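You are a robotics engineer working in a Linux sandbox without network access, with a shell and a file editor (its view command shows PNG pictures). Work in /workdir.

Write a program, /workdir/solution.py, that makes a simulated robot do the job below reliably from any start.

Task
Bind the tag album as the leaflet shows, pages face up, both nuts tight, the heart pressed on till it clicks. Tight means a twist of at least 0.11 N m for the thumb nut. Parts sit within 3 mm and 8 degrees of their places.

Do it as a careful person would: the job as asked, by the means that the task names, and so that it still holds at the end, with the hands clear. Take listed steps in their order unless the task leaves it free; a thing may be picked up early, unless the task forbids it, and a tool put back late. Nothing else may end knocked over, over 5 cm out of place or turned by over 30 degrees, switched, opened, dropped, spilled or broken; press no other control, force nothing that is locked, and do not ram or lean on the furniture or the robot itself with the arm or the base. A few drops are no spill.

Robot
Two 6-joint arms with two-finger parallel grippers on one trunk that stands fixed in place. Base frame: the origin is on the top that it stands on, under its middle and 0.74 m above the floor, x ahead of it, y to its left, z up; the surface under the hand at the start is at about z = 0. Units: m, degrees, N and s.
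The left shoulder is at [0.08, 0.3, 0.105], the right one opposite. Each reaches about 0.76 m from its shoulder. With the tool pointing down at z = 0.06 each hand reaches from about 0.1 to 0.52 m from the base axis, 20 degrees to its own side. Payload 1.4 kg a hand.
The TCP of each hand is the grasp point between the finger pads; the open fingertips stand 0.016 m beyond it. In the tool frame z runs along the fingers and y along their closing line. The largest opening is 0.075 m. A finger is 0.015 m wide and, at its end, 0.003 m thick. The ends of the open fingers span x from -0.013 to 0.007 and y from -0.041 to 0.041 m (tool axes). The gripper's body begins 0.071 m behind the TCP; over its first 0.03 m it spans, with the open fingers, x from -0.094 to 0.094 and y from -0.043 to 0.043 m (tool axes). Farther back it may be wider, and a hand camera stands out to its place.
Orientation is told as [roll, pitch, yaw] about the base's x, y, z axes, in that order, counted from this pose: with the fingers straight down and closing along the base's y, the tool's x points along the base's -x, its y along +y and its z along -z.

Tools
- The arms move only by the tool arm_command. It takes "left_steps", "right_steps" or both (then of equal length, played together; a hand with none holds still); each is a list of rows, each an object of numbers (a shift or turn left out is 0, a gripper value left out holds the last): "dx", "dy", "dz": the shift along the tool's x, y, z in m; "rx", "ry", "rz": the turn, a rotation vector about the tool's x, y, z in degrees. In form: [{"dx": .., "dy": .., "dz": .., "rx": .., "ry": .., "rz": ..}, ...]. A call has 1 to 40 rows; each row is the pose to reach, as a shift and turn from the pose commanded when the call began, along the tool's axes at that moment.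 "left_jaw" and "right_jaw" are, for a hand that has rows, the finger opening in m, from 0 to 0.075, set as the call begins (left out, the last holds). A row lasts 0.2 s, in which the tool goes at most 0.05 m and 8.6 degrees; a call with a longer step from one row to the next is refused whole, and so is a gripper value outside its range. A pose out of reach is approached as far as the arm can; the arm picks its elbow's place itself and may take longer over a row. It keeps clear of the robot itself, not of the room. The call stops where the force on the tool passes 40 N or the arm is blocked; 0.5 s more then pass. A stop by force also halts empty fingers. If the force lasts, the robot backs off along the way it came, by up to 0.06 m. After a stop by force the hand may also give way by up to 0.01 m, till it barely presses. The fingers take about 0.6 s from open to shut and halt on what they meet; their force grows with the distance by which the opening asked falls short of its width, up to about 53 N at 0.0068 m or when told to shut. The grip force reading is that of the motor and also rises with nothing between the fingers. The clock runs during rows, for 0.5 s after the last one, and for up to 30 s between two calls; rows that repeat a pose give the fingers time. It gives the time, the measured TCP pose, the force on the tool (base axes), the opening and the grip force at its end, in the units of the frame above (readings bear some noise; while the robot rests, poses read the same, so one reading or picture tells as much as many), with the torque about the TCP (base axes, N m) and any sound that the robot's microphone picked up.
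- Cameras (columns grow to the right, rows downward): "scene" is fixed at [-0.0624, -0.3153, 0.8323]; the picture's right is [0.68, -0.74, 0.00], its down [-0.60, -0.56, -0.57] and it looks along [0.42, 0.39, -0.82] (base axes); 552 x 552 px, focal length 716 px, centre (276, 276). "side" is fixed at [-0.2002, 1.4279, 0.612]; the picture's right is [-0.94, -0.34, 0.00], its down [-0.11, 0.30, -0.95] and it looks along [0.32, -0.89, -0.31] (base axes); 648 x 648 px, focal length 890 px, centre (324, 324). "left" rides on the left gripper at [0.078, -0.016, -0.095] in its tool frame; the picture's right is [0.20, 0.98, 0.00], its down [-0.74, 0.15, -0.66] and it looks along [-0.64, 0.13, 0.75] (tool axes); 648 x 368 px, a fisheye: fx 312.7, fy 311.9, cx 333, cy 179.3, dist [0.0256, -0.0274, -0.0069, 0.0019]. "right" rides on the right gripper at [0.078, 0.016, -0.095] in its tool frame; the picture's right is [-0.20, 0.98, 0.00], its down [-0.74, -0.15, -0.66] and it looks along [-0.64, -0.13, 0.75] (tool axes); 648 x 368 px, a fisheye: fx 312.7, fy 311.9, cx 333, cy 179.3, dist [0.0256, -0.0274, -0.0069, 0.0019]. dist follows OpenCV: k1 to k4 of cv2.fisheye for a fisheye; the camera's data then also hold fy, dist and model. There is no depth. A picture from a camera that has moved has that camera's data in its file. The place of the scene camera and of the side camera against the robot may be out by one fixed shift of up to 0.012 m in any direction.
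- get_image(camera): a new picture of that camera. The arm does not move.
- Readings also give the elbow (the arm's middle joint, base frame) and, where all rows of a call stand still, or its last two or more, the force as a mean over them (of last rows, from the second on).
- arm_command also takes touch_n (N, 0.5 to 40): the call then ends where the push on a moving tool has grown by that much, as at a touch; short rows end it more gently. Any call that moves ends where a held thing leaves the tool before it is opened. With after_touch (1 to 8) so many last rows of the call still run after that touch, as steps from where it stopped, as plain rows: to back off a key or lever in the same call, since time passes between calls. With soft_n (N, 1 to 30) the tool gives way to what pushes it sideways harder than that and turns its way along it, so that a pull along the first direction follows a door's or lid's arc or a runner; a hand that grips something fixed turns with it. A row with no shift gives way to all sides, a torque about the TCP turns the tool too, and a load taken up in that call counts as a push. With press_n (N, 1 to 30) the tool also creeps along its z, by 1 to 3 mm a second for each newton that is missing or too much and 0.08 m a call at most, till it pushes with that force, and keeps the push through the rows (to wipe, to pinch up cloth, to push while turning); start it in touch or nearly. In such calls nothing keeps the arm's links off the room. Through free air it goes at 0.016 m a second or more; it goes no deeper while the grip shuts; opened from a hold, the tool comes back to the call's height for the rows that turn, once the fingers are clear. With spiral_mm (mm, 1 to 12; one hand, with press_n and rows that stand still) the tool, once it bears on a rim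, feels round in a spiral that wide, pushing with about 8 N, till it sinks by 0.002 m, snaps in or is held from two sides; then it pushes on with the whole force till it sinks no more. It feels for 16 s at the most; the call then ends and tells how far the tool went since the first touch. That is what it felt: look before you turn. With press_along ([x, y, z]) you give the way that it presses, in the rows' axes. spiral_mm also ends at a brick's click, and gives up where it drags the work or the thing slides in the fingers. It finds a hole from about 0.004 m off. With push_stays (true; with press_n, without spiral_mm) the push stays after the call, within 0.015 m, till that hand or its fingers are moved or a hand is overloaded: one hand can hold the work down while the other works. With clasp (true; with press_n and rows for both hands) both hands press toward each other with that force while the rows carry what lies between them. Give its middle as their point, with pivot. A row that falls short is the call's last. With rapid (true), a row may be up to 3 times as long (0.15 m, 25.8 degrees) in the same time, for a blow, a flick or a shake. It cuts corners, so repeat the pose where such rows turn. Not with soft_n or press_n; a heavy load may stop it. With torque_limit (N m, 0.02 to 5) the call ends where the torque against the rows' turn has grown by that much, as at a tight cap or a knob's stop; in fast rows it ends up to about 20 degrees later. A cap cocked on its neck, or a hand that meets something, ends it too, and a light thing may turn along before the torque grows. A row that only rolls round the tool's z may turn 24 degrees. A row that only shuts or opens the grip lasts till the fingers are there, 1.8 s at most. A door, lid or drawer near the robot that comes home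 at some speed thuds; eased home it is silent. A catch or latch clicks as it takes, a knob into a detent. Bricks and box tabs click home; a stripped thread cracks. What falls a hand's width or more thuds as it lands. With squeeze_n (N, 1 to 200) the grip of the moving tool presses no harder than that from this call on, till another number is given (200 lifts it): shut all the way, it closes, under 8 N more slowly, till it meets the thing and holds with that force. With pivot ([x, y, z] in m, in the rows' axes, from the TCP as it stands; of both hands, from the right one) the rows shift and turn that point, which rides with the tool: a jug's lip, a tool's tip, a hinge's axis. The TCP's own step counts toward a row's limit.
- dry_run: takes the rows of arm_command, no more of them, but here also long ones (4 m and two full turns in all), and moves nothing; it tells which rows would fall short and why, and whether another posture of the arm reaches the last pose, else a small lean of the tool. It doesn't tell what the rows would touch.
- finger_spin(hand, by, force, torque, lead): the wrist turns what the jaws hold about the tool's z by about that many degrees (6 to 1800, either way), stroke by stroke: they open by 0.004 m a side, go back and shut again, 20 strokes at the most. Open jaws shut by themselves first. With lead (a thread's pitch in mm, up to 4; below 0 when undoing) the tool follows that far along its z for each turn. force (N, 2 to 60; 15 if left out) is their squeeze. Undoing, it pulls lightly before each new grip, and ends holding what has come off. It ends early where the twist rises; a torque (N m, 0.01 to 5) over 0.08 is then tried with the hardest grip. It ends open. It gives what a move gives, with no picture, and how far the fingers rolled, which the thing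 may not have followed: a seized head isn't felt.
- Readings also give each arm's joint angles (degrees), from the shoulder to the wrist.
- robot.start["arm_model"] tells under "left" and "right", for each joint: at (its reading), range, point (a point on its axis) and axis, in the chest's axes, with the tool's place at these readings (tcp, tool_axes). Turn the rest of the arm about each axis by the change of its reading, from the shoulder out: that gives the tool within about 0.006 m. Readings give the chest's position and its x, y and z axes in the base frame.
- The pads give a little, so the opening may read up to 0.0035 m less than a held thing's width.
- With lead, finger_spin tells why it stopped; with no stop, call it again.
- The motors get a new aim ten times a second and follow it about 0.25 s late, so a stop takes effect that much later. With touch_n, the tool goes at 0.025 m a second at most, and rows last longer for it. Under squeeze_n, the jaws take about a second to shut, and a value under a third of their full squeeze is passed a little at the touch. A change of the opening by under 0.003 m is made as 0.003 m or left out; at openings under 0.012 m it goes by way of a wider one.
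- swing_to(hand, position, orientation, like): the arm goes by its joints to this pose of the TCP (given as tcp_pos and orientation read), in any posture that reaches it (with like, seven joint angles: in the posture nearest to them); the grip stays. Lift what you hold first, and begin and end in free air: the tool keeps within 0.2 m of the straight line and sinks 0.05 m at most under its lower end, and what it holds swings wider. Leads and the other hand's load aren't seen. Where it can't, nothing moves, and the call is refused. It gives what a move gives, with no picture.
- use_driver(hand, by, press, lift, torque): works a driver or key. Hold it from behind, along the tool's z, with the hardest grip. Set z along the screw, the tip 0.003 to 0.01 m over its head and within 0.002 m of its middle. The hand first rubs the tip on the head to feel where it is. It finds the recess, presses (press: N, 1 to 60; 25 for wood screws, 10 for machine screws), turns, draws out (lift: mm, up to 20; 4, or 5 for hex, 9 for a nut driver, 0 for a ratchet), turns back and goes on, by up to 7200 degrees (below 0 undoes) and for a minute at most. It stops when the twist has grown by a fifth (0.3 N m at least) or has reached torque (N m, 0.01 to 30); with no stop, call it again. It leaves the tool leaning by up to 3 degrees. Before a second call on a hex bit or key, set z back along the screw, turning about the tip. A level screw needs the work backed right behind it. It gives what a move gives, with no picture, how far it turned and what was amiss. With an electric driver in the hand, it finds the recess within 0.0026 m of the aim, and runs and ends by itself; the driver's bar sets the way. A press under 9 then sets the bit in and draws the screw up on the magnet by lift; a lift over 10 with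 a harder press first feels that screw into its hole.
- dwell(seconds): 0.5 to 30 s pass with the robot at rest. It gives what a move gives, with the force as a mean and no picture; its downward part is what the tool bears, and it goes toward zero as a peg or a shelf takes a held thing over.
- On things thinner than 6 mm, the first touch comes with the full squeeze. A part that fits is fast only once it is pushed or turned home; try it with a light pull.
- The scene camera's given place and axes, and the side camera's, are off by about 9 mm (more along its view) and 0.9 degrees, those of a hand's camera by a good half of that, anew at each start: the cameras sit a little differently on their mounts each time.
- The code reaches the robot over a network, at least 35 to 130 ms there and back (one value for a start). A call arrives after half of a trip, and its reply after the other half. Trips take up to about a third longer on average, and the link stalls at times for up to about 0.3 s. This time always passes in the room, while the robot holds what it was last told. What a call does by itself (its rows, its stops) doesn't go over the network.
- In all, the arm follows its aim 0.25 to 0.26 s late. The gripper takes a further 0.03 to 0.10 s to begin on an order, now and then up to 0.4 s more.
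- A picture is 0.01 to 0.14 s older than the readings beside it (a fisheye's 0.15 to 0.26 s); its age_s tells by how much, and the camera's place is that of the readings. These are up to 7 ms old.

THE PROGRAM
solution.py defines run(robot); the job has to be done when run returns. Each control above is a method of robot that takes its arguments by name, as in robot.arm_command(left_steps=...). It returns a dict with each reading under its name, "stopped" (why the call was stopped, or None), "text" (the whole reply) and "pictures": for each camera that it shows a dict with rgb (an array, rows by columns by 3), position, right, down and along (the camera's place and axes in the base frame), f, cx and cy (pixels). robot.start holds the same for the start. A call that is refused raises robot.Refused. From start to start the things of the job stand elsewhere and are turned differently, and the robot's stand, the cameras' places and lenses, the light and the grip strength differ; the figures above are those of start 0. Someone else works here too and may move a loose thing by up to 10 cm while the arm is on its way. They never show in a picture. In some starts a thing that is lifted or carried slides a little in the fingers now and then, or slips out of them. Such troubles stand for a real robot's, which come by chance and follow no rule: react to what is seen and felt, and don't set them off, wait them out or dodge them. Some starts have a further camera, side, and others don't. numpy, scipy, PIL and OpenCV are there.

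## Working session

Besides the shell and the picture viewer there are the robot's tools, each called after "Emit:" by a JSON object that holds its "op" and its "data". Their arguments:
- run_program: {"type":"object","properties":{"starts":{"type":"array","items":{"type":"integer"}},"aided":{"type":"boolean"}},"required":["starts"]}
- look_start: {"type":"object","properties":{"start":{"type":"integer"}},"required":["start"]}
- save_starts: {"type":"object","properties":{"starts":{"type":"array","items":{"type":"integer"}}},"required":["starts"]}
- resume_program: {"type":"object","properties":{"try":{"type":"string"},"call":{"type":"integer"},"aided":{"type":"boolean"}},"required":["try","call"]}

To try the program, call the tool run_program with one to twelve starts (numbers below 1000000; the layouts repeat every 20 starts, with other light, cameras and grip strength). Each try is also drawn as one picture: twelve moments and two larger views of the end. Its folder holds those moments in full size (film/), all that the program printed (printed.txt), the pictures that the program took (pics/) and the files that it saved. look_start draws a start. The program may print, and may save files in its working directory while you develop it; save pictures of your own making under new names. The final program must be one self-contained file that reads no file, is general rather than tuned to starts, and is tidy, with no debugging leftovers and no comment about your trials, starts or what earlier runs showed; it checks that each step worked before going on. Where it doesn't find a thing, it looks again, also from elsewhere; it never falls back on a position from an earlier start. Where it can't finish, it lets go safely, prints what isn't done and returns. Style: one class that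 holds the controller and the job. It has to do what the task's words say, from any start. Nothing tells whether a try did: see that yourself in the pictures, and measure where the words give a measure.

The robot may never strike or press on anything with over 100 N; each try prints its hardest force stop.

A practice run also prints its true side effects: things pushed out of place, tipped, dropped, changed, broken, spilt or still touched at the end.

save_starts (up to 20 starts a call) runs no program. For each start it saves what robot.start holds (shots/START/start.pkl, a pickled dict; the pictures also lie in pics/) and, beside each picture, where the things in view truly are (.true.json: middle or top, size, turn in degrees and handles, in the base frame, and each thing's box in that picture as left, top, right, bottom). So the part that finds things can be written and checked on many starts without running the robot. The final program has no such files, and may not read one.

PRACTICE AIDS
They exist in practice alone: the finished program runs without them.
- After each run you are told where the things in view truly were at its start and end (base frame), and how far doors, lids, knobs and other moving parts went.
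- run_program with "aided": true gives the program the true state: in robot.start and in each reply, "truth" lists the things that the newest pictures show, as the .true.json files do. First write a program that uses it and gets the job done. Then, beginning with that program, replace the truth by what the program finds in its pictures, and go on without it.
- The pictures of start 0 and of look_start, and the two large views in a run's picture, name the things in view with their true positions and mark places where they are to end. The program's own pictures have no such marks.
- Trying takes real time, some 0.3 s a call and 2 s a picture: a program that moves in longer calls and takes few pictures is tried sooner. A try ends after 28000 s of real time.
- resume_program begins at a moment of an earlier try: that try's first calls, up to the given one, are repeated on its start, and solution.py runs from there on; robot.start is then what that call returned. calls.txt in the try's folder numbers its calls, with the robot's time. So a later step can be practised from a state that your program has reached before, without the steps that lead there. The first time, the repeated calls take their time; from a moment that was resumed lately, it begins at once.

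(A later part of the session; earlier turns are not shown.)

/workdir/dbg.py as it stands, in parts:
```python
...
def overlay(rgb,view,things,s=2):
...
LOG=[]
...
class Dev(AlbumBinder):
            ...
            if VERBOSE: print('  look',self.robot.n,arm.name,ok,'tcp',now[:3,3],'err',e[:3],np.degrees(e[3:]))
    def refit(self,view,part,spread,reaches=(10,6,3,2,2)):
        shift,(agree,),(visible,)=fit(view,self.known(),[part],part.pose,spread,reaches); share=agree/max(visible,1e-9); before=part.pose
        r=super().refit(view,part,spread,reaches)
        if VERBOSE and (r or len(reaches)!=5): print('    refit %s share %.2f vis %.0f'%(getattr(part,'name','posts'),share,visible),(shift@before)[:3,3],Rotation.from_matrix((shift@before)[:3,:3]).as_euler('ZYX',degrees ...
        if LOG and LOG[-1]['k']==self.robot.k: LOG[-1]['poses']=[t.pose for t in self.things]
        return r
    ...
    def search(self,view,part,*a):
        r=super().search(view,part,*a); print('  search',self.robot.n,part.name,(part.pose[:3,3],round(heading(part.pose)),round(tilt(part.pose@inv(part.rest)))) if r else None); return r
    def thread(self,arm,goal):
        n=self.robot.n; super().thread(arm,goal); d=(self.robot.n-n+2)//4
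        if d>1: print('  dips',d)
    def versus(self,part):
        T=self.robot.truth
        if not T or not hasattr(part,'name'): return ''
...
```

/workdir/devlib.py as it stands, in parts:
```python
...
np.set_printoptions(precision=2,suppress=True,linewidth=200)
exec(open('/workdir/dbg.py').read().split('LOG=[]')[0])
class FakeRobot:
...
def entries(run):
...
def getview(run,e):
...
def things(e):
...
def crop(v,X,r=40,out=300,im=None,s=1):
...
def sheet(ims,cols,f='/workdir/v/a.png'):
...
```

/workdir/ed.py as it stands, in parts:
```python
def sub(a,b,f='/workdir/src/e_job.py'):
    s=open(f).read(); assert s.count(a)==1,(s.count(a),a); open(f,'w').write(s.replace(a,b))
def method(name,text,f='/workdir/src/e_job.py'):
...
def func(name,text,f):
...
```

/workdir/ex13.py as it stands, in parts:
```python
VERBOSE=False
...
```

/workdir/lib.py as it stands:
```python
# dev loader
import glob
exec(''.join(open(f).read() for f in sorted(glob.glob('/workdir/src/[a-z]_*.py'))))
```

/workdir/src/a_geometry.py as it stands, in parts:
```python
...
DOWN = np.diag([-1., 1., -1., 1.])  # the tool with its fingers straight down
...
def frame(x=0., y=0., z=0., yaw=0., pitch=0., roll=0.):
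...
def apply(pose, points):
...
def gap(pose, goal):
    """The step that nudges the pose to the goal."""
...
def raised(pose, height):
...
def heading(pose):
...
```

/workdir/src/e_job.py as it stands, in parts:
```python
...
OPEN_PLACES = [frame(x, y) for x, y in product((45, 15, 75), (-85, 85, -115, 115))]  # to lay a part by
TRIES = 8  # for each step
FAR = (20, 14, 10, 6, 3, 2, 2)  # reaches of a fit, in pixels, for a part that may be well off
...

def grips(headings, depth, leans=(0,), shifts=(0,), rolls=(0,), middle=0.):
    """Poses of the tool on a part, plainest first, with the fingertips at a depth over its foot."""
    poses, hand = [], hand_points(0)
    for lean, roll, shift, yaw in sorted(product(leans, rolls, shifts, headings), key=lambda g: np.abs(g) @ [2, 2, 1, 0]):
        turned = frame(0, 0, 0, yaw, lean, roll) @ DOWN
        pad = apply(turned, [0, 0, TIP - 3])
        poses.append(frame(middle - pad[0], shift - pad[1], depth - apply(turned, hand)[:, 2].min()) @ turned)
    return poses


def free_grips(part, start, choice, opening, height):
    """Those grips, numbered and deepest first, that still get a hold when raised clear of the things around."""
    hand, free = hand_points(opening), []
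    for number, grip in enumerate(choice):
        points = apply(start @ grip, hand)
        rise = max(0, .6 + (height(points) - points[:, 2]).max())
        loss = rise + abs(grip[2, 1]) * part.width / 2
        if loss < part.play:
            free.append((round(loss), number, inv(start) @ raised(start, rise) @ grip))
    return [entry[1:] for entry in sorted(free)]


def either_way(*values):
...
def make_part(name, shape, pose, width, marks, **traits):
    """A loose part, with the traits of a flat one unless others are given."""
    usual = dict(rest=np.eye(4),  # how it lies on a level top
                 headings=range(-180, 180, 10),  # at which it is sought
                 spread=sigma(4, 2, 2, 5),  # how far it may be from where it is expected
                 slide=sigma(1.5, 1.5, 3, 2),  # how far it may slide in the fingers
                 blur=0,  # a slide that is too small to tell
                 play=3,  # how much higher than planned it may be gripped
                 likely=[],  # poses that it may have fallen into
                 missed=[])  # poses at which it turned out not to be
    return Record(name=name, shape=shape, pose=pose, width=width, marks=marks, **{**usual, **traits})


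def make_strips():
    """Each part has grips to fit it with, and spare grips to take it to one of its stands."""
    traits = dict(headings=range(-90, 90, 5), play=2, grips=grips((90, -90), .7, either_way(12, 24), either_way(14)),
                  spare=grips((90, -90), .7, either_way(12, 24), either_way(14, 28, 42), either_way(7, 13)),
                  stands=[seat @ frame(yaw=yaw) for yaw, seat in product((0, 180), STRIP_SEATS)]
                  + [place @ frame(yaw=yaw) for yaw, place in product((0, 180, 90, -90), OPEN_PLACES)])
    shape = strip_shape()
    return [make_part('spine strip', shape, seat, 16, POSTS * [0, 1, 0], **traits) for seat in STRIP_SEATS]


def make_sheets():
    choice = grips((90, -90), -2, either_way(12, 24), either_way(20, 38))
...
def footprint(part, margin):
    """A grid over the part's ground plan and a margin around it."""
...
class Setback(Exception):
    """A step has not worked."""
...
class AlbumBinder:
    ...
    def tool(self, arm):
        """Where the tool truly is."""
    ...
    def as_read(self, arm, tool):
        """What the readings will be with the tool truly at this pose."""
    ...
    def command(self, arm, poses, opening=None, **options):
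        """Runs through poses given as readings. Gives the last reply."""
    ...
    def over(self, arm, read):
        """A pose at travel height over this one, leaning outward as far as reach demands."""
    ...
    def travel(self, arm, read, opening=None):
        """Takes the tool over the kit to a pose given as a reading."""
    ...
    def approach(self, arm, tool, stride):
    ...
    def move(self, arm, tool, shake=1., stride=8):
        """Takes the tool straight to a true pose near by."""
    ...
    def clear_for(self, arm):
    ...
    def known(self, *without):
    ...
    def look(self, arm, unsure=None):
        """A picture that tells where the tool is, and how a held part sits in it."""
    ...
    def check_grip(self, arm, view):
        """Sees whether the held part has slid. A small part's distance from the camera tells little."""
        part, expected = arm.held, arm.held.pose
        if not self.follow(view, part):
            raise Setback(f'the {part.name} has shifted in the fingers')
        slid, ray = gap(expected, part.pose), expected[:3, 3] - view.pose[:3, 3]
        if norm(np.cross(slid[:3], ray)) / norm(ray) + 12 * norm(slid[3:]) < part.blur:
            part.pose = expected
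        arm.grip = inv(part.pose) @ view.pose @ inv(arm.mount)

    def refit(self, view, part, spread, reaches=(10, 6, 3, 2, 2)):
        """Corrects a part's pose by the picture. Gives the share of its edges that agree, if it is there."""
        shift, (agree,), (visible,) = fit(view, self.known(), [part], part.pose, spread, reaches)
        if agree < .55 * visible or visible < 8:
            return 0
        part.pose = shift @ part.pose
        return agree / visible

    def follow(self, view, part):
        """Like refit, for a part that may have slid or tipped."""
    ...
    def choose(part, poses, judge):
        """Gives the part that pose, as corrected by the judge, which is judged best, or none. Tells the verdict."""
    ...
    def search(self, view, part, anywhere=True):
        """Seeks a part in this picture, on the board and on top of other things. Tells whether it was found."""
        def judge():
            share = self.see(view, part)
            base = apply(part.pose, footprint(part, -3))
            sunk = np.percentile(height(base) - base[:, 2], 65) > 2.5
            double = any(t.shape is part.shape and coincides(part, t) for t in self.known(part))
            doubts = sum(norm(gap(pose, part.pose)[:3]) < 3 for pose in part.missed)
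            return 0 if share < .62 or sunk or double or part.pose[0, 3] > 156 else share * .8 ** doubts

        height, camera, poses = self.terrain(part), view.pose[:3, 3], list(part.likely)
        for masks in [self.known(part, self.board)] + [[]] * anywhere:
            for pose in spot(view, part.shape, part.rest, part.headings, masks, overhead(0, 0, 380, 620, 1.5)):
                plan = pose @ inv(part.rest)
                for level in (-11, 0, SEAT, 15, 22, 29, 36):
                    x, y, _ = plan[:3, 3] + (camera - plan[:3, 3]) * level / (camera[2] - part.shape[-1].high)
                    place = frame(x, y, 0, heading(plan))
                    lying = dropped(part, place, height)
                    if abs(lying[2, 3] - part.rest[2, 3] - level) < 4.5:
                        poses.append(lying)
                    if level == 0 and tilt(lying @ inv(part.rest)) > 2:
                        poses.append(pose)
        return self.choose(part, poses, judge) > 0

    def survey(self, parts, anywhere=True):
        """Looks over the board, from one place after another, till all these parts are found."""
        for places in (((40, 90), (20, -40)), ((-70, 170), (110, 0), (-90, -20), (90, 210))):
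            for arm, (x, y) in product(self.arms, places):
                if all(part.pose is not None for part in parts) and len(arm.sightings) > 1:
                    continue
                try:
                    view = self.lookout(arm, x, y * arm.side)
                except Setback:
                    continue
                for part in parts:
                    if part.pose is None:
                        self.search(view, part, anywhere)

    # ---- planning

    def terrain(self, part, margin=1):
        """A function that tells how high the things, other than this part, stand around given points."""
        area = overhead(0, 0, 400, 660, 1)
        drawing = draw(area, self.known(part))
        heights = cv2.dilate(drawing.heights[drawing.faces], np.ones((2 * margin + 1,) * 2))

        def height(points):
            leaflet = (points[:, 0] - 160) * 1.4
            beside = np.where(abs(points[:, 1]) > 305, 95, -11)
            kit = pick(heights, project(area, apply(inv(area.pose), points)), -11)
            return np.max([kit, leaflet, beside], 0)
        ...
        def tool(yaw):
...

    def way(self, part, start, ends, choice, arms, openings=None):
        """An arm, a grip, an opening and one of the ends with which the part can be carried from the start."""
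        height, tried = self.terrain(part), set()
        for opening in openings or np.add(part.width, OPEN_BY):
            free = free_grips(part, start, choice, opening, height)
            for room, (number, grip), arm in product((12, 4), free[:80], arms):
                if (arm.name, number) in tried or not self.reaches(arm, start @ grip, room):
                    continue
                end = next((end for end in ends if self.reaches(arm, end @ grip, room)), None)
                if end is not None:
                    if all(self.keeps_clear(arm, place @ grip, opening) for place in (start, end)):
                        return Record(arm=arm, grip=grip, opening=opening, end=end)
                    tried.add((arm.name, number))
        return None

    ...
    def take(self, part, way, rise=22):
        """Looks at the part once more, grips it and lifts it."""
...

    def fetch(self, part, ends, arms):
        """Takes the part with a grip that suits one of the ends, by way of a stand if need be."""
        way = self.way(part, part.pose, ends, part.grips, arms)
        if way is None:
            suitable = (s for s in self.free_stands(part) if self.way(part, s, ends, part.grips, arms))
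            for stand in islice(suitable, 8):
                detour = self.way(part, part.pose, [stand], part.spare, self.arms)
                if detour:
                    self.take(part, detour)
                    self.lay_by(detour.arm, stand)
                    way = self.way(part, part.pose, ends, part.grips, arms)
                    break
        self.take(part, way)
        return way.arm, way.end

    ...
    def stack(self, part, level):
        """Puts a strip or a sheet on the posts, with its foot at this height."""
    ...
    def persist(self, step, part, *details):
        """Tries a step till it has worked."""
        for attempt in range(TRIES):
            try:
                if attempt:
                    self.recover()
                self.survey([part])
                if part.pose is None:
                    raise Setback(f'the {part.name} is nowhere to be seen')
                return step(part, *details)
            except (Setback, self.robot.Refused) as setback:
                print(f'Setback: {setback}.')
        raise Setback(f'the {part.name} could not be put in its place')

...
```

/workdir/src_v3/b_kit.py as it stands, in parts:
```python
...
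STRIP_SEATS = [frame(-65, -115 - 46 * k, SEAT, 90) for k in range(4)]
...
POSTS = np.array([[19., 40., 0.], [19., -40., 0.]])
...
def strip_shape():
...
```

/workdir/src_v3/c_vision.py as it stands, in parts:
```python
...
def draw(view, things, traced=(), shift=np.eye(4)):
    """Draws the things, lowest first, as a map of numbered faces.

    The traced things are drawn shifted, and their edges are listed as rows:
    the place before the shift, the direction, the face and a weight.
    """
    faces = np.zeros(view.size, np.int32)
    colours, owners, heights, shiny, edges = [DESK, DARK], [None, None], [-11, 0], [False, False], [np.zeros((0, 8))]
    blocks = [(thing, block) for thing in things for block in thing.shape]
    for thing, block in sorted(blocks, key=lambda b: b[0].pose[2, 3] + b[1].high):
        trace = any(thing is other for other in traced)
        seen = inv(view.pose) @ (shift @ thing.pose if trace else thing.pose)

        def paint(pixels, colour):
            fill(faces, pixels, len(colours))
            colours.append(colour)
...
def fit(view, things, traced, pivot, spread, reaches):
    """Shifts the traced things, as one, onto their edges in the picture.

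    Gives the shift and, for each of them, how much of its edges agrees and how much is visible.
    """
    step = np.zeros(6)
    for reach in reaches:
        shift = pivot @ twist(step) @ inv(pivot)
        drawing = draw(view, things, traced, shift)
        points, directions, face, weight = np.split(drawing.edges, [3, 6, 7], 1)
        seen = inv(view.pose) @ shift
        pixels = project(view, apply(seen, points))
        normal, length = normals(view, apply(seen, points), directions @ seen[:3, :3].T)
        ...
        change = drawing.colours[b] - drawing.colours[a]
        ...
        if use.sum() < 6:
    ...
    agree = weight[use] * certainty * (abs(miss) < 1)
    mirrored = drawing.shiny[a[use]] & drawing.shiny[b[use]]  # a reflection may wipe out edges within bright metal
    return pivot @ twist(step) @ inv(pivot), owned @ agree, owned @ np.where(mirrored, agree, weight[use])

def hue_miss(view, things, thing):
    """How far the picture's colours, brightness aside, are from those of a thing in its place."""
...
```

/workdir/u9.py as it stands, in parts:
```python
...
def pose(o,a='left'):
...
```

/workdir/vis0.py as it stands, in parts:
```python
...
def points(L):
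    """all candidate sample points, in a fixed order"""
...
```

```bash
cd /workdir; cat > sh.py <<'P'
# sh.py RUN...: shares of held-part fits (lowest), and of deliberately wrong ones
from devlib import *
import sys
rng=np.random.default_rng(0)
for run in sys.argv[1:]:
    out=[]; W=[]
    for e in entries(run):
        if e['held'] and e['opening']>10:
            v=getview(run,e); b=things(e); t=b.things[e['held']]; t.pose=e['tool']@inv(e['grip'])
            s,(a,),(vis,)=fit(v,b.known(),[t],t.pose,t.slide,(5,3,2,2)); out.append((round(a/max(vis,1),2),int(vis),e['n'],e['held']))
            P=t.pose; t.pose=P@frame(0,rng.choice([-7,7]),rng.choice([-3,0,3]),0,0,rng.choice([-8,0,8]))
            s,(a,),(vis,)=fit(v,b.known(),[t],t.pose,t.slide,(5,3,2,2)); err=norm(gap(s@t.pose,P)[:3])
            if err>2: W.append((round(a/max(vis,1),2),e['held']))
    print(run,[tuple(map(float,o)) for o in sorted(out)[:5]],'median',np.median([o[0] for o in out])); print('   wrong',np.percentile([w[0] for w in W],[25,50,75,95]))
P
python sh.py 038_start10 036_start2 036_start7 036_start15 037_start9 037_start0
```

```text
038_start10 [(0.5, 23.0, 55.0, 5.0), (0.55, 26.0, 51.0, 5.0), (0.6, 39.0, 43.0, 5.0), (0.65, 33.0, 53.0, 5.0), (0.71, 38.0, 41.0, 5.0)] median 0.71
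   wrong [0.15 0.24 0.31 0.51]
036_start2 [(0.74, 8.0, 250.0, 13.0), (0.75, 102.0, 230.0, 12.0), (0.75, 104.0, 222.0, 12.0), (0.76, 90.0, 224.0, 12.0), (0.77, 45.0, 76.0, 6.0)] median 0.92
   wrong [0.24 0.32 0.41 0.58]
036_start7 [(0.66, 27.0, 219.0, 8.0), (0.68, 25.0, 113.0, 6.0), (0.68, 26.0, 117.0, 6.0), (0.68, 26.0, 221.0, 8.0), (0.68, 27.0, 105.0, 6.0)] median 0.84
   wrong [0.25 0.32 0.41 0.55]
036_start15 [(0.64, 8.0, 676.0, 14.0), (0.69, 11.0, 833.0, 15.0), (0.72, 82.0, 301.0, 12.0), (0.76, 9.0, 330.0, 13.0), (0.76, 11.0, 831.0, 15.0)] median 0.89
   wrong [0.29 0.35 0.4  0.53]
037_start9 [(0.72, 22.0, 53.0, 5.0), (0.77, 22.0, 57.0, 5.0), (0.77, 39.0, 45.0, 5.0), (0.8, 47.0, 20.0, 5.0), (0.8, 130.0, 252.0, 10.0)] median 0.94
   wrong [0.28 0.3  0.36 0.46]
037_start0 [(0.69, 26.0, 231.0, 7.0), (0.69, 43.0, 223.0, 7.0), (0.7, 34.0, 285.0, 8.0), (0.71, 24.0, 144.0, 6.0), (0.71, 25.0, 59.0, 5.0)] median 0.85
   wrong [0.26 0.3  0.42 0.56]
```

```bash
cd /workdir; python - <<'P'
from devlib import *
run='036_start15'; E={e['n']:e for e in entries(run)}; o=[]
for n in (631,650,652):
    e=E[n]; v=getview(run,e); b=things(e); t=b.things[14]; t.pose=frame(148,-146,0)
    s,(a,),(vis,)=fit(v,b.known(),[t],t.pose,t.spread,(10,6,3,2,2)); t.pose=s@t.pose; print(n,a,vis,t.pose[:3,3],hue_miss(v,b.known(),t))
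    X=apply(t.pose,[0,0,5])
    for im,s in ((None,1),(overlay(v.rgb,v,b.known(),3),3)):
        c=crop(v,X,50,250,im,s).copy(); o.append(c)
sheet(o,6)
P
```

```text
631 13.954487657776232 24.801695974879667 [ 148.   -145.16    0.03] 0.04147997073881487
650 16.416661808422386 28.06335683700515 [ 148.59 -145.9     0.05] 0.041160521969187264
652 16.427562281171358 28.427204662131068 [ 148.56 -145.92    0.05] 0.037340795249060456
```

View /workdir/v/a.png

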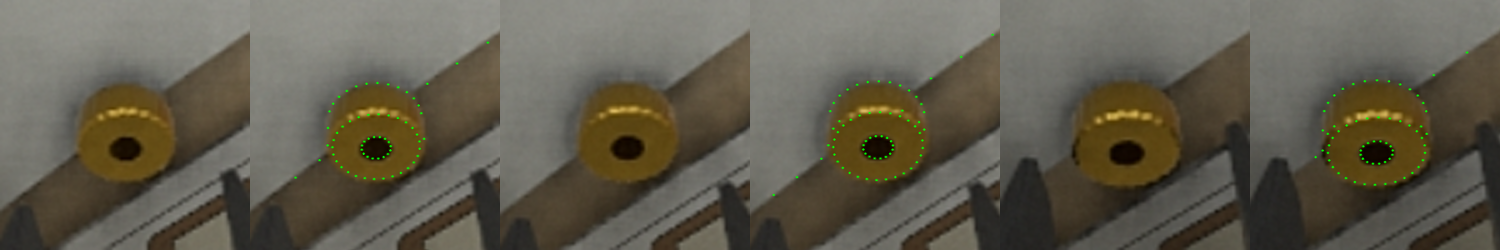

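```bash
cd /workdir; python - <<'P'
from ed import *
f='/workdir/src/e_job.py'; v='/workdir/src/c_vision.py'
sub("[-11, 0], [False, False], [np.zeros((0, 8))]","[-11, 0], [True, False], [np.zeros((0, 8))]",v)
sub("    mirrored = drawing.shiny[a[use]] & drawing.shiny[b[use]]  # a reflection may wipe out edges within bright metal\n",
    "    mirrored = drawing.shiny[a[use]] & drawing.shiny[b[use]]  # brass may match its own reflections or the desk\n",v)
sub('''    def refit(self, view, part, spread, reaches=(10, 6, 3, 2, 2)):''','''    def refit(self, view, part, spread, reaches=(10, 6, 3, 2, 2), least=.55):''')
sub("        if agree < .55 * visible or visible < 8:","        if agree < least * max(visible, 14):")
sub('''        if not self.follow(view, part):
            raise Setback(f'the {part.name} has shifted in the fingers')''','''        if not (self.follow(view, part) or self.refit(view, part, .3 * part.slide, (3, 2), .35)):
            raise Setback(f'the {part.name} has shifted in the fingers')''')
# grips without rolls
sub("def grips(headings, depth, leans=(0,), shifts=(0,), rolls=(0,), middle=0.):","def grips(headings, depth, leans=(0,), shifts=(0,), middle=0.):")
sub('''    for lean, roll, shift, yaw in sorted(product(leans, rolls, shifts, headings), key=lambda g: np.abs(g) @ [2, 2, 1, 0]):
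        turned = frame(0, 0, 0, yaw, lean, roll) @ DOWN
''','''    for lean, shift, yaw in sorted(product(leans, shifts, headings), key=lambda g: 2 * abs(g[0]) + abs(g[1])):
        turned = frame(0, 0, 0, yaw, lean) @ DOWN
''')
sub('''        loss = rise + abs(grip[2, 1]) * part.width / 2
        if loss < part.play:
            free.append((round(loss), number,''','''        if rise < part.play:
            free.append((round(rise), number,''')
func('make_strips','''
def make_strips():
    """The last strip is held by its upper half: the fingers may not reach under it on the stack."""
    shape, leans = strip_shape(), either_way(12, 24)
    stands = [place @ frame(yaw=yaw) for yaw, place in product((0, 180), STRIP_SEATS)]
    stands += [place @ frame(yaw=yaw) for yaw, place in product((0, 180, 90, -90), OPEN_PLACES)]
    return [make_part('spine strip', shape, seat, 16, POSTS * [0, 1, 0], headings=range(-90, 90, 5), play=2.5 - depth,
                      grips=grips((90, -90), depth, leans, either_way(14)),
                      spare=grips((90, -90), depth, leans, either_way(14, 28, 42)), stands=stands)
            for seat, depth in zip(STRIP_SEATS, (-2.5, -2.5, -2.5, .5))]
''',f)
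sub('''    """A loose part, with the traits of a flat one unless others are given."""''','''    """A loose part. It has grips to fit it with, and spare grips to take it to one of its stands."""''')
sub("                 likely=[],  # poses that","                 glimpsed=False,  # whether it has only been seen from afar\n                 likely=[],  # poses that")
sub("list(part.likely)\n","list(part.likely)\n        poses += [] if part.pose is None else [part.pose]\n")
sub("        return self.choose(part, poses, judge) > 0\n","        part.glimpsed = True\n        return self.choose(part, poses, judge) > 0\n")
method('lookout','''
    def scan(self, arm, place, parts, anywhere=True):
        """Takes the arm to where its camera has a place of the board well in view, and seeks these parts."""
        toward = apply(self.origin, [*place, 0]) - arm.chain.points[0]
        yaw = np.degrees(np.arctan2(toward[1], toward[0]))
        radius = np.clip(norm(toward[:2]) - 30, 190, 370)
        x, y, _ = arm.chain.points[0] + apply(frame(yaw=yaw), [radius, 0, 0])
        try:
            self.clear_for(arm)
            self.travel(arm, self.over(arm, frame(max(x, 200), y, 135, yaw) @ DOWN), 75)
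            view = self.look(arm, *parts[:1])
        except Setback:
            return False
        return all([self.search(view, part, anywhere) for part in parts])
''')
method('survey','''
    def survey(self, parts, anywhere=True):
        """Looks over the board, from one place after another, till all these parts are found."""
        for places in (((40, 90), (20, -40)), ((-70, 170), (110, 0), (-90, -20), (90, 210))):
            for arm, (x, y) in product(self.arms, places):
                missing = [part for part in parts if part.pose is None]
                if missing or len(arm.sightings) < 2:
                    self.scan(arm, (x, y * arm.side), missing, anywhere)

    def seek(self, part):
        """Finds a lost part, first around the hand that was at work, and makes sure of it from near by."""
        for arm in self.arms:
            if part.pose is None and not arm.parked:
                self.scan(arm, self.tool(arm)[:2, 3], [part])
        self.survey([part])
        found = part.pose
        if found is None:
            raise Setback(f'the {part.name} is nowhere to be seen')
        for arm in sorted(self.arms, key=lambda arm: -arm.side * (self.origin @ found)[1, 3]):
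            part.pose = found
            if self.scan(arm, found[:2, 3], [part]) and norm(gap(found, part.pose)[:2]) < 40:
                part.glimpsed = False
                return
        part.missed = [*part.missed, found]
        raise Setback(f'the {part.name} is not where it was seen')
''')
sub('''                self.survey([part])
                if part.pose is None:
                    raise Setback(f'the {part.name} is nowhere to be seen')
                return step''','''                if part.pose is None or part.glimpsed:
                    self.seek(part)
                return step''')
sub('''    def way(self, part, start, ends, choice, arms, openings=None):''','''    def way(self, part, start, ends, choice, arms, openings=None, height=None):''')
sub("        height, tried = self.terrain(part), set()\n","        height, tried = height or self.terrain(part), set()\n")
sub('''                    way = self.way(part, part.pose, ends, part.grips, arms)
                    break
        self.take(part, way)
''','''                    way = self.way(part, part.pose, ends, part.grips, arms)
                    break
            else:
                self.shove(part)
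        self.take(part, way)
''')
sub('''    def fetch(self, part, ends, arms):''','''    def shove(self, part, distance=40):
        """Pushes a part that cannot be gripped, with the shut fingers, toward where there is room."""
        height, foot, choices = self.terrain(part), apply(part.pose, footprint(part, -1)), []
        for yaw in heading(part.pose) + np.arange(0, 360, 90):
            course = frame(*part.pose[:2, 3], 0, yaw)
            shifts = np.linspace(0, distance, 11)[:, None] * course[:3, 0]
            ahead = [(height(foot + shift) - foot[:, 2]).max() for shift in shifts]
            clutter = np.mean(height(apply(part.pose, footprint(part, 10)) + shifts[-1]) != 0)
            edge = apply(inv(course), foot)
            behind = course @ frame(*edge[edge[:, 0] < edge[:, 0].min() + 2].mean(0) - [8, 0, 0])
            if max(ahead) < max(0, ahead[0]) + 2.5:
                choices.append((clutter, behind, shifts))
        for _, behind, shifts in sorted(choices, key=lambda choice: choice[0]):
            way = self.way(part, behind, [behind @ frame(distance)], grips((90, -90), 0, either_way(12, 24)), self.arms,
                           [0], lambda points: np.max([height(points + shift) for shift in shifts], 0))
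            if way:
                arm, part.glimpsed = way.arm, True
                self.travel(arm, self.as_read(arm, raised(behind @ way.grip, 30)), 0)
                self.look(arm)
                self.move(arm, behind @ way.grip)
                self.command(arm, self.approach(arm, way.end @ way.grip, 6), touch_n=12)
                self.move(arm, raised(frame(*-shifts[1]) @ self.tool(arm), 30), .5)
                return

    def fetch(self, part, ends, arms):''')
sub("TRIES = 8 ","TRIES = 12 ")
g='/workdir/dbg.py'
sub("    def refit(self,view,part,spread,reaches=(10,6,3,2,2)):\n        shift","    def refit(self,view,part,spread,reaches=(10,6,3,2,2),*a):\n        if not VERBOSE:\n            r=super().refit(view,part,spread,reaches,*a)\n            if r and LOG and LOG[-1]['k']==self.robot.k: LOG[-1]['poses']=[t.pose for t in self.things]\n            return r\n        shift",g)
sub("r=super().refit(view,part,spread,reaches)\n","r=super().refit(view,part,spread,reaches,*a)\n",g)
sub("""if r else None); return r
    def thread""","""if r else None)
        if LOG: LOG[-1]['poses']=[t.pose for t in self.things]
        return r
    def shove(self,part):
        print('SHOVE',self.robot.n,part.name); super().shove(part); print('  shoved' if part.glimpsed else '  no way')
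    def thread""",g)
P
grep -n "refit" src/e_job.py | head -20; ./mk.sh ex13.py
```

```text
385:        if not (self.follow(view, part) or self.refit(view, part, .3 * part.slide, (3, 2), .35)):
392:    def refit(self, view, part, spread, reaches=(10, 6, 3, 2, 2), least=.55):
401:        """Like refit, for a part that may have slid or tipped."""
402:        return self.refit(view, part, part.slide, (5, 3, 2, 2)) or self.refit(view, part, 3.3 * part.slide, FAR)
405:        """Like refit, for a loose part. One that rests on the board or on a seat is taken to lie just so."""
406:        share = self.refit(view, part, part.spread)
413:                self.refit(view, part, sigma(2, .02, .02, 2), (4, 2))
617:        if not (self.choose(part, [place, *part.likely], lambda: self.refit(view, part, spread, (6, 4, 3, 2, 2))) > .65
618:                or self.choose(part, [place], lambda: self.refit(view, part, spread, FAR) or self.follow(view, part))
753:            if not self.refit(view, nut, THREADED, (8, 5, 3, 2, 2)):
854:            self.refit(self.bring(arm, raised(goal, PEG + 6)), self.cover, sigma(1, .3, .3, 1), (4, 3, 2))
1645 solution.py
```

Emit:
{"op": "run_program", "data": {"starts": [10,11,12], "aided": true}}

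```text
start 10: the program ran to its end; ended at 2164 s after 1004 calls; force stops 0; side effects: none; picture: runs/039_start10/film.png
truly, at the start (base frame, m): spine strip middle [0.257, -0.095, 0.021], turned 0.0 degrees; album page middle [0.327, 0.22, 0.022], turned -90.0 degrees; spine strip middle [0.257, -0.141, 0.021], turned 0.0 degrees; album page middle [0.227, 0.22, 0.022], turned -90.0 degrees; spine strip middle [0.257, -0.187, 0.021], turned 0.0 degrees; album page middle [0.422, 0.22, 0.022], turned -90.0 degrees; spine strip middle [0.257, -0.233, 0.021], turned 0.0 degrees; album front cover middle [0.417, -0.175, 0.023], turned -90.0 degrees; thumb nut middle [0.463, 0.06, 0.017], turned -21.0 degrees; thumb nut middle [0.383, -0.026, 0.017], turned 140.0 degrees; heart brad middle [0.403, 0.083, 0.018], turned 135.0 degrees; folded teal t-shirt middle [0.282, -0.384, 0.03], turned -89.0 degrees; yellow t-shirt middle [0.314, 0.433, 0.037], its own corners (two of the hem, then the upper outer ends) [[0.328, 0.384, 0.005], [0.268, 0.402, 0.006], [0.227, 0.431, 0.005], [0.327, 0.468, 0.006]], the middle of its top edge [0.268, 0.415, 0.051], 18% lying open; folded teal t-shirt middle [0.288, -0.379, 0.01], turned -91.0 degrees; t-shirt basket middle [0.302, 0.43, 0.033], turned 0.0 degrees; album kit board middle [0.322, 0.02, 0.01], turned -90.0 degrees
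truly, at the end (base frame, m): spine strip middle [0.306, 0.02, 0.015], turned 89.0 degrees; album page middle [0.287, 0.02, 0.021], turned -91.0 degrees; spine strip middle [0.306, 0.021, 0.022], turned -91.0 degrees; album page middle [0.287, 0.02, 0.028], turned -91.0 degrees; spine strip middle [0.305, 0.021, 0.029], turned 89.0 degrees; album page middle [0.287, 0.02, 0.035], turned -91.0 degrees; spine strip middle [0.306, 0.02, 0.036], turned 89.0 degrees; album front cover middle [0.287, 0.021, 0.043], turned -91.0 degrees; thumb nut middle [0.306, 0.06, 0.047], turned 151.0 degrees; thumb nut middle [0.305, -0.02, 0.047], turned -39.0 degrees; heart brad middle [0.308, 0.016, 0.053], turned -106.0 degrees; folded teal t-shirt middle [0.282, -0.384, 0.03], turned -89.0 degrees; yellow t-shirt middle [0.314, 0.433, 0.037], its own corners (two of the hem, then the upper outer ends) [[0.328, 0.384, 0.005], [0.268, 0.402, 0.006], [0.227, 0.431, 0.005], [0.327, 0.468, 0.006]], the middle of its top edge [0.268, 0.415, 0.051], 18% lying open; t-shirt basket middle [0.302, 0.43, 0.033], turned 0.0 degrees; folded teal t-shirt middle [0.288, -0.379, 0.01], turned -91.0 degrees; red tape gun middle [0.111, 0.72, 0.029], turned 0.0 degrees
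 -0. 20.] [-150.    0.    0.] ()
  search 487 thumb nut (array([ 65.29, -40.93,  11.94]), 0, 0)
Setback: the thumb nut is not where it was seen [487].
  search 492 thumb nut (array([-21.06,  31.75,  36.11]), 0, 0)
  search 495 thumb nut (array([-27.48,  20.32,  36.88]), 0, 0)
Setback: the thumb nut is not where it was seen [495].
  search 497 thumb nut (array([-27.28,  20.58,  36.87]), 0, 0)
TAKE 506 thumb nut left 36 [-0.  0. 20.] [-150.    0.    0.] ()
  stroke 612 left 31 z 31.7 free 0.06 [0.18 0.14 0.21]
  stroke 621 left 31 z 30.8 free 0.06 [0.24 0.34 0.15]
== thumb nut call 625 t 1609
  search 628 thumb nut (array([ 62.08, -46.31,   0.  ]), 0, 0)
TAKE 637 thumb nut left 36 [-0. -0. 20.] [-150.    0.    0.] ()
  held: opening 18.8 grip [-1.3 -1.2 18. ] [-150.    3.   -1.]
DROP 648 thumb nut 31 45 [-28.15 -30.93  67.58]
Setback: dropped on purpose [648].
  search 650 thumb nut None
  search 652 thumb nut None
  search 654 thumb nut (array([-30.45, -28.04,  36.89]), 0, 0)
  search 657 thumb nut None
  search 660 thumb nut (array([-30.43, -27.9 ,  36.97]), 0, 1)
TAKE 669 thumb nut left 36 [-0.  0. 20.] [-150.    0.    0.] ()
  stroke 793 left 31 z 31.4 free 0.05 [0.17 0.27 0.16]
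  stroke 802 left 31 z 30.8 free 0.05 [0.23 0.23 0.12]
== heart call 806 t 2058
  search 808 heart (array([82.96, 53.64,  5.31]), -144, 0)
TAKE 810 heart left 44 [ 1.9  0.  19.8] [ -0. -13.   0.] ()
DROP 820 heart 22 31 [-34.8  -12.11  78.92]
Setback: dropped on purpose [820].
  search 822 heart (array([  6.81, -17.72,   3.01]), 136, 1)
  search 824 heart (array([82.7 , -0.82, 13.44]), 131, 4)
  search 827 heart (array([-1.1 , 15.38,  6.66]), -33, 9)
SHOVE 844 heart
  no way
Setback: the heart is out of reach [844].
SHOVE 860 heart
  no way
Setback: the heart is out of reach [860].
SHOVE 876 heart
  no way
Setback: the heart is out of reach [876].
SHOVE 892 heart
  no way
Setback: the heart is out of reach [892].
SHOVE 908 heart
  no way
Setback: the heart is out of reach [908].
SHOVE 924 heart
  no way
Setback: the heart is out of reach [924].
SHOVE 940 heart
  no way
Setback: the heart is out of reach [940].
SHOVE 956 heart
  no way
Setback: the heart is out of reach [956].
SHOVE 972 heart
  no way
Setback: the heart is out of reach [972].
SHOVE 988 heart
  no way
Setback: the heart is out of reach [988].
SHOVE 1004 heart
  no way
Setback: the heart is out of reach [1004].
Stopping: the heart could not be put in its place [1004].
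Not in place: heart.
cpu 216.132652693 t 2138.4

start 11: the program ran to its end; ended at 853 s after 382 calls; force stops 0; side effects: none; picture: runs/039_start11/film.png
truly, at the start (base frame, m): spine strip middle [0.307, 0.005, 0.021], turned 0.0 degrees; album page middle [0.377, 0.32, 0.022], turned -90.0 degrees; spine strip middle [0.307, -0.041, 0.021], turned 0.0 degrees; album page middle [0.277, 0.32, 0.022], turned -90.0 degrees; spine strip middle [0.307, -0.087, 0.021], turned 0.0 degrees; album page middle [0.472, 0.32, 0.022], turned -90.0 degrees; spine strip middle [0.307, -0.133, 0.021], turned 0.0 degrees; album front cover middle [0.467, -0.075, 0.023], turned -90.0 degrees; thumb nut middle [0.418, 0.219, 0.017], turned -30.0 degrees; thumb nut middle [0.506, 0.045, 0.017], turned -68.0 degrees; heart brad middle [0.406, -0.055, 0.018], turned -150.0 degrees; folded teal t-shirt middle [0.332, -0.284, 0.03], turned -89.0 degrees; folded teal t-shirt middle [0.338, -0.279, 0.01], turned -91.0 degrees; album kit board middle [0.372, 0.12, 0.01], turned -90.0 degrees; album back cover middle [0.337, 0.12, 0.029], turned -90.0 degrees; yellow t-shirt middle [0.364, 0.533, 0.037], its own corners (two of the hem, then the upper outer ends) [[0.378, 0.484, 0.005], [0.318, 0.502, 0.006], [0.277, 0.531, 0.005], [0.377, 0.568, 0.006]], the middle of its top edge [0.318, 0.515, 0.051], 18% lying open
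truly, at the end (base frame, m): spine strip middle [0.369, 0.057, 0.023], turned -130.0 degrees; album page middle [0.355, 0.069, 0.027], turned -130.0 degrees; spine strip middle [0.369, 0.057, 0.03], turned -130.0 degrees; album page middle [0.338, 0.12, 0.028], turned -91.0 degrees; spine strip middle [0.307, -0.087, 0.021], turned 0.0 degrees; album page middle [0.472, 0.32, 0.022], turned -90.0 degrees; spine strip middle [0.307, -0.133, 0.021], turned 0.0 degrees; album front cover middle [0.467, -0.075, 0.023], turned -90.0 degrees; thumb nut middle [0.418, 0.219, 0.017], turned -30.0 degrees; thumb nut middle [0.506, 0.045, 0.017], turned -68.0 degrees; heart brad middle [0.406, -0.055, 0.018], turned -150.0 degrees; folded teal t-shirt middle [0.332, -0.284, 0.03], turned -89.0 degrees; folded teal t-shirt middle [0.338, -0.279, 0.01], turned -91.0 degrees; yellow t-shirt middle [0.364, 0.533, 0.037], its own corners (two of the hem, then the upper outer ends) [[0.378, 0.484, 0.005], [0.318, 0.502, 0.006], [0.277, 0.531, 0.005], [0.377, 0.568, 0.006]], the middle of its top edge [0.318, 0.515, 0.051], 18% lying open; t-shirt basket middle [0.352, 0.53, 0.033], turned 0.0 degrees; album kit board middle [0.372, 0.12, 0.01], turned -90.0 degrees
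  7.29]), 0, 7)
  search 72 green page (array([  6.16, 164.97,   7.33]), 0, 7)
TAKE 74 green page left 72 [-0.  0. 15.] [-90.   0.   0.] ()
== spine strip call 96 t 254
TAKE 98 spine strip left 32 [ 0.  14.  14.5] [-90.   0.   0.] ()
DROP 108 spine strip 9 20 [-45.72 -54.43  59.34]
Setback: dropped on purpose [108].
  search 110 spine strip (array([-43.54, -90.08,   2.93]), 52, 4)
  search 112 spine strip (array([-44.22, -88.95,   4.27]), 52, 4)
TAKE 114 spine strip left 32 [-0.   0.  14.5] [-90.   0.   0.] ()
== blue page call 140 t 354
TAKE 142 blue page left 72 [  0. -20.  15.] [-90.   0.   0.] ()
DROP 152 blue page 12 18 [-31.83   5.46  65.45]
Setback: dropped on purpose [152].
  search 154 blue page (array([-43.23,  60.99,  12.07]), -10, 11)
  search 156 blue page (array([-43.38,  61.  ,  12.18]), -10, 11)
TAKE 158 blue page left 72 [  0. -20.  15.] [-90.   0.   0.] ()
  held: opening 60.8 grip [  2.5 -21.4  14.8] [-91.  -0.   1.]
Setback: the blue page does not lie flat on the stack [188].
TAKE 190 blue page left 72 [-0.  0. 15.] [-90.   0.   0.] ()
  held: opening 56.0 grip [ 0.4  2.9 15.9] [-86.   1.  -2.]
Setback: the blue page does not lie flat on the stack [216].
TAKE 218 blue page left 72 [-0. -0. 15.] [-90.   0.   0.] ()
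Setback: the blue page does not lie flat on the stack [244].
TAKE 246 blue page left 72 [  0.1 -20.   15.3] [-90.   0.   0.] ()
Setback: the left camera cannot make out the kit [250].
TAKE 253 blue page left 72 [  0.1 -20.   15.3] [-90.   0.   0.] ()
Setback: the blue page does not lie flat on the stack [277].
TAKE 279 blue page left 72 [-0. -0. 15.] [-90.   0.   0.] (0,)
Setback: the blue page does not lie flat on the stack [294].
TAKE 296 blue page left 72 [-0. -0. 15.] [-90.   0.   0.] (0,)
Setback: the blue page does not lie flat on the stack [311].
TAKE 313 blue page left 72 [ 0. -0. 15.] [-90.   0.   0.] (0,)
Setback: the blue page does not lie flat on the stack [328].
TAKE 330 blue page left 72 [-0. -0. 15.] [-90.   0.   0.] (0,)
Setback: the blue page does not lie flat on the stack [347].
TAKE 349 blue page left 72 [-0. -0. 15.] [-90.   0.   0.] (0,)
Setback: the blue page does not lie flat on the stack [364].
TAKE 366 blue page left 72 [-0.  0. 15.] [-90.   0.   0.] (0,)
Setback: the blue page does not lie flat on the stack [381].
Stopping: the blue page could not be put in its place [381].
Not in place: blue page, spine strip, pink page, spine strip, front cover, thumb nut, thumb nut, heart.
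cpu 88.385692644 t 852.6

start 12: the program ran to its end; ended at 1613 s after 632 calls; force stops 0; side effects: none; picture: runs/039_start12/film.png
truly, at the start (base frame, m): spine strip middle [0.207, 0.005, 0.021], turned 0.0 degrees; album page middle [0.277, 0.32, 0.022], turned -90.0 degrees; spine strip middle [0.207, -0.041, 0.021], turned 0.0 degrees; album page middle [0.177, 0.32, 0.022], turned -90.0 degrees; spine strip middle [0.207, -0.087, 0.021], turned 0.0 degrees; album page middle [0.372, 0.32, 0.022], turned -90.0 degrees; spine strip middle [0.207, -0.133, 0.021], turned 0.0 degrees; album front cover middle [0.367, -0.075, 0.023], turned -90.0 degrees; thumb nut middle [0.354, 0.07, 0.017], turned -90.0 degrees; thumb nut middle [0.307, -0.028, 0.017], turned -145.0 degrees; heart brad middle [0.284, 0.221, 0.018], turned -177.0 degrees; folded teal t-shirt middle [0.232, -0.284, 0.03], turned -89.0 degrees; folded teal t-shirt middle [0.238, -0.279, 0.01], turned -91.0 degrees; album leaflet middle [0.536, 0.104, 0.133], turned -90.0 degrees; album kit board middle [0.272, 0.12, 0.01], turned -90.0 degrees; album back cover middle [0.237, 0.12, 0.029], turned -90.0 degrees
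truly, at the end (base frame, m): spine strip middle [0.256, 0.12, 0.015], turned -90.0 degrees; album page middle [0.237, 0.12, 0.021], turned -90.0 degrees; spine strip middle [0.255, 0.12, 0.022], turned -90.0 degrees; album page middle [0.237, 0.12, 0.027], turned -90.0 degrees; spine strip middle [0.256, 0.12, 0.029], turned -90.0 degrees; album page middle [0.236, 0.12, 0.034], turned -90.0 degrees; spine strip middle [0.256, 0.12, 0.036], turned 90.0 degrees; album front cover middle [0.237, 0.12, 0.042], turned -90.0 degrees; thumb nut middle [0.354, 0.07, 0.017], turned -90.0 degrees; thumb nut middle [0.259, 0.142, 0.051], turned -7.0 degrees; heart brad middle [0.28, 0.2, 0.018], turned -173.0 degrees; folded teal t-shirt middle [0.232, -0.284, 0.03], turned -89.0 degrees; folded teal t-shirt middle [0.238, -0.279, 0.01], turned -91.0 degrees; yellow t-shirt middle [0.264, 0.533, 0.037], its own corners (two of the hem, then the upper outer ends) [[0.278, 0.484, 0.005], [0.218, 0.502, 0.006], [0.177, 0.531, 0.005], [0.277, 0.568, 0.006]], the middle of its top edge [0.218, 0.515, 0.051], 18% lying open; t-shirt basket middle [0.252, 0.53, 0.033], turned 0.0 degrees; album back cover middle [0.237, 0.12, 0.029], turned -90.0 degrees
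99]), 0, 0)
TAKE 527 thumb nut left 36 [-0. -0. 20.] [-150.    0.    0.] ()
  search 530 thumb nut (array([ 87.29, -46.58,  11.97]), 0, 0)
Setback: the thumb nut is not where it was seen [530].
  search 533 thumb nut (array([  35.14, -148.95,    0.  ]), 0, 0)
  search 536 thumb nut (array([ 75.53, -58.48,  11.98]), 0, 0)
TAKE 542 thumb nut left 36 [-0. -0. 20.] [-150.    0.    0.] ()
  search 545 thumb nut (array([ 87.27, -46.53,  11.95]), 0, 0)
Setback: the thumb nut is not where it was seen [545].
  search 548 thumb nut (array([  35.22, -148.86,    0.  ]), 0, 0)
  search 551 thumb nut (array([  36.1 , -148.01,    0.  ]), 0, 0)
Setback: the thumb nut is not where it was seen [551].
  search 553 thumb nut (array([  35.89, -147.66,    0.  ]), 0, 0)
TAKE 559 thumb nut left 36 [ 0. -0. 20.] [-150.    0.    0.] ()
DROP 573 thumb nut 43 49 [-16.71  38.74  70.77]
Setback: dropped on purpose [573].
  search 575 thumb nut (array([9.04, 7.28, 0.  ]), 0, 0)
  search 577 thumb nut (array([ 72.3 , -44.21,  11.97]), 0, 0)
  search 580 thumb nut (array([ 74.63, -55.25,  11.96]), 0, 13)
Setback: the thumb nut is not where it was seen [580].
  search 583 thumb nut (array([ 76.26, -47.37,  12.02]), 0, 0)
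TAKE 588 thumb nut left 36 [ 0.  0. 20.] [-120.    0.    0.] ()
  search 590 thumb nut (array([ 84.12, -43.37,  11.9 ]), 0, 1)
Setback: the thumb nut is not where it was seen [590].
  search 593 thumb nut (array([ 76.68, -46.86,  12.02]), 0, 0)
TAKE 598 thumb nut left 36 [-0. -0. 20.] [-120.    0.    0.] ()
  search 600 thumb nut (array([ 84.12, -43.24,  11.93]), 0, 1)
Setback: the thumb nut is not where it was seen [600].
  search 603 thumb nut (array([ 76.56, -47.  ,  12.01]), 0, 0)
TAKE 608 thumb nut left 36 [-0. -0. 20.] [-120.    0.    0.] ()
  search 610 thumb nut (array([ 84.21, -43.34,  11.87]), 0, 1)
Setback: the thumb nut is not where it was seen [610].
  search 612 thumb nut (array([ 76.53, -46.67,  12.01]), 0, 0)
TAKE 617 thumb nut left 36 [ 0. -0. 20.] [-120.    0.    0.] ()
  search 619 thumb nut (array([ 84.2 , -43.32,  11.86]), 0, 1)
Setback: the thumb nut is not where it was seen [619].
  search 622 thumb nut (array([ 76.62, -46.96,  12.04]), 0, 0)
TAKE 627 thumb nut left 36 [-0. -0. 20.] [-120.    0.    0.] ()
  search 629 thumb nut (array([ 84.27, -43.12,  11.99]), 0, 0)
Setback: the thumb nut is not where it was seen [629].
Stopping: the thumb nut could not be put in its place [629].
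Not in place: thumb nut, thumb nut, heart.
cpu 199.795990764 t 1613.4
```

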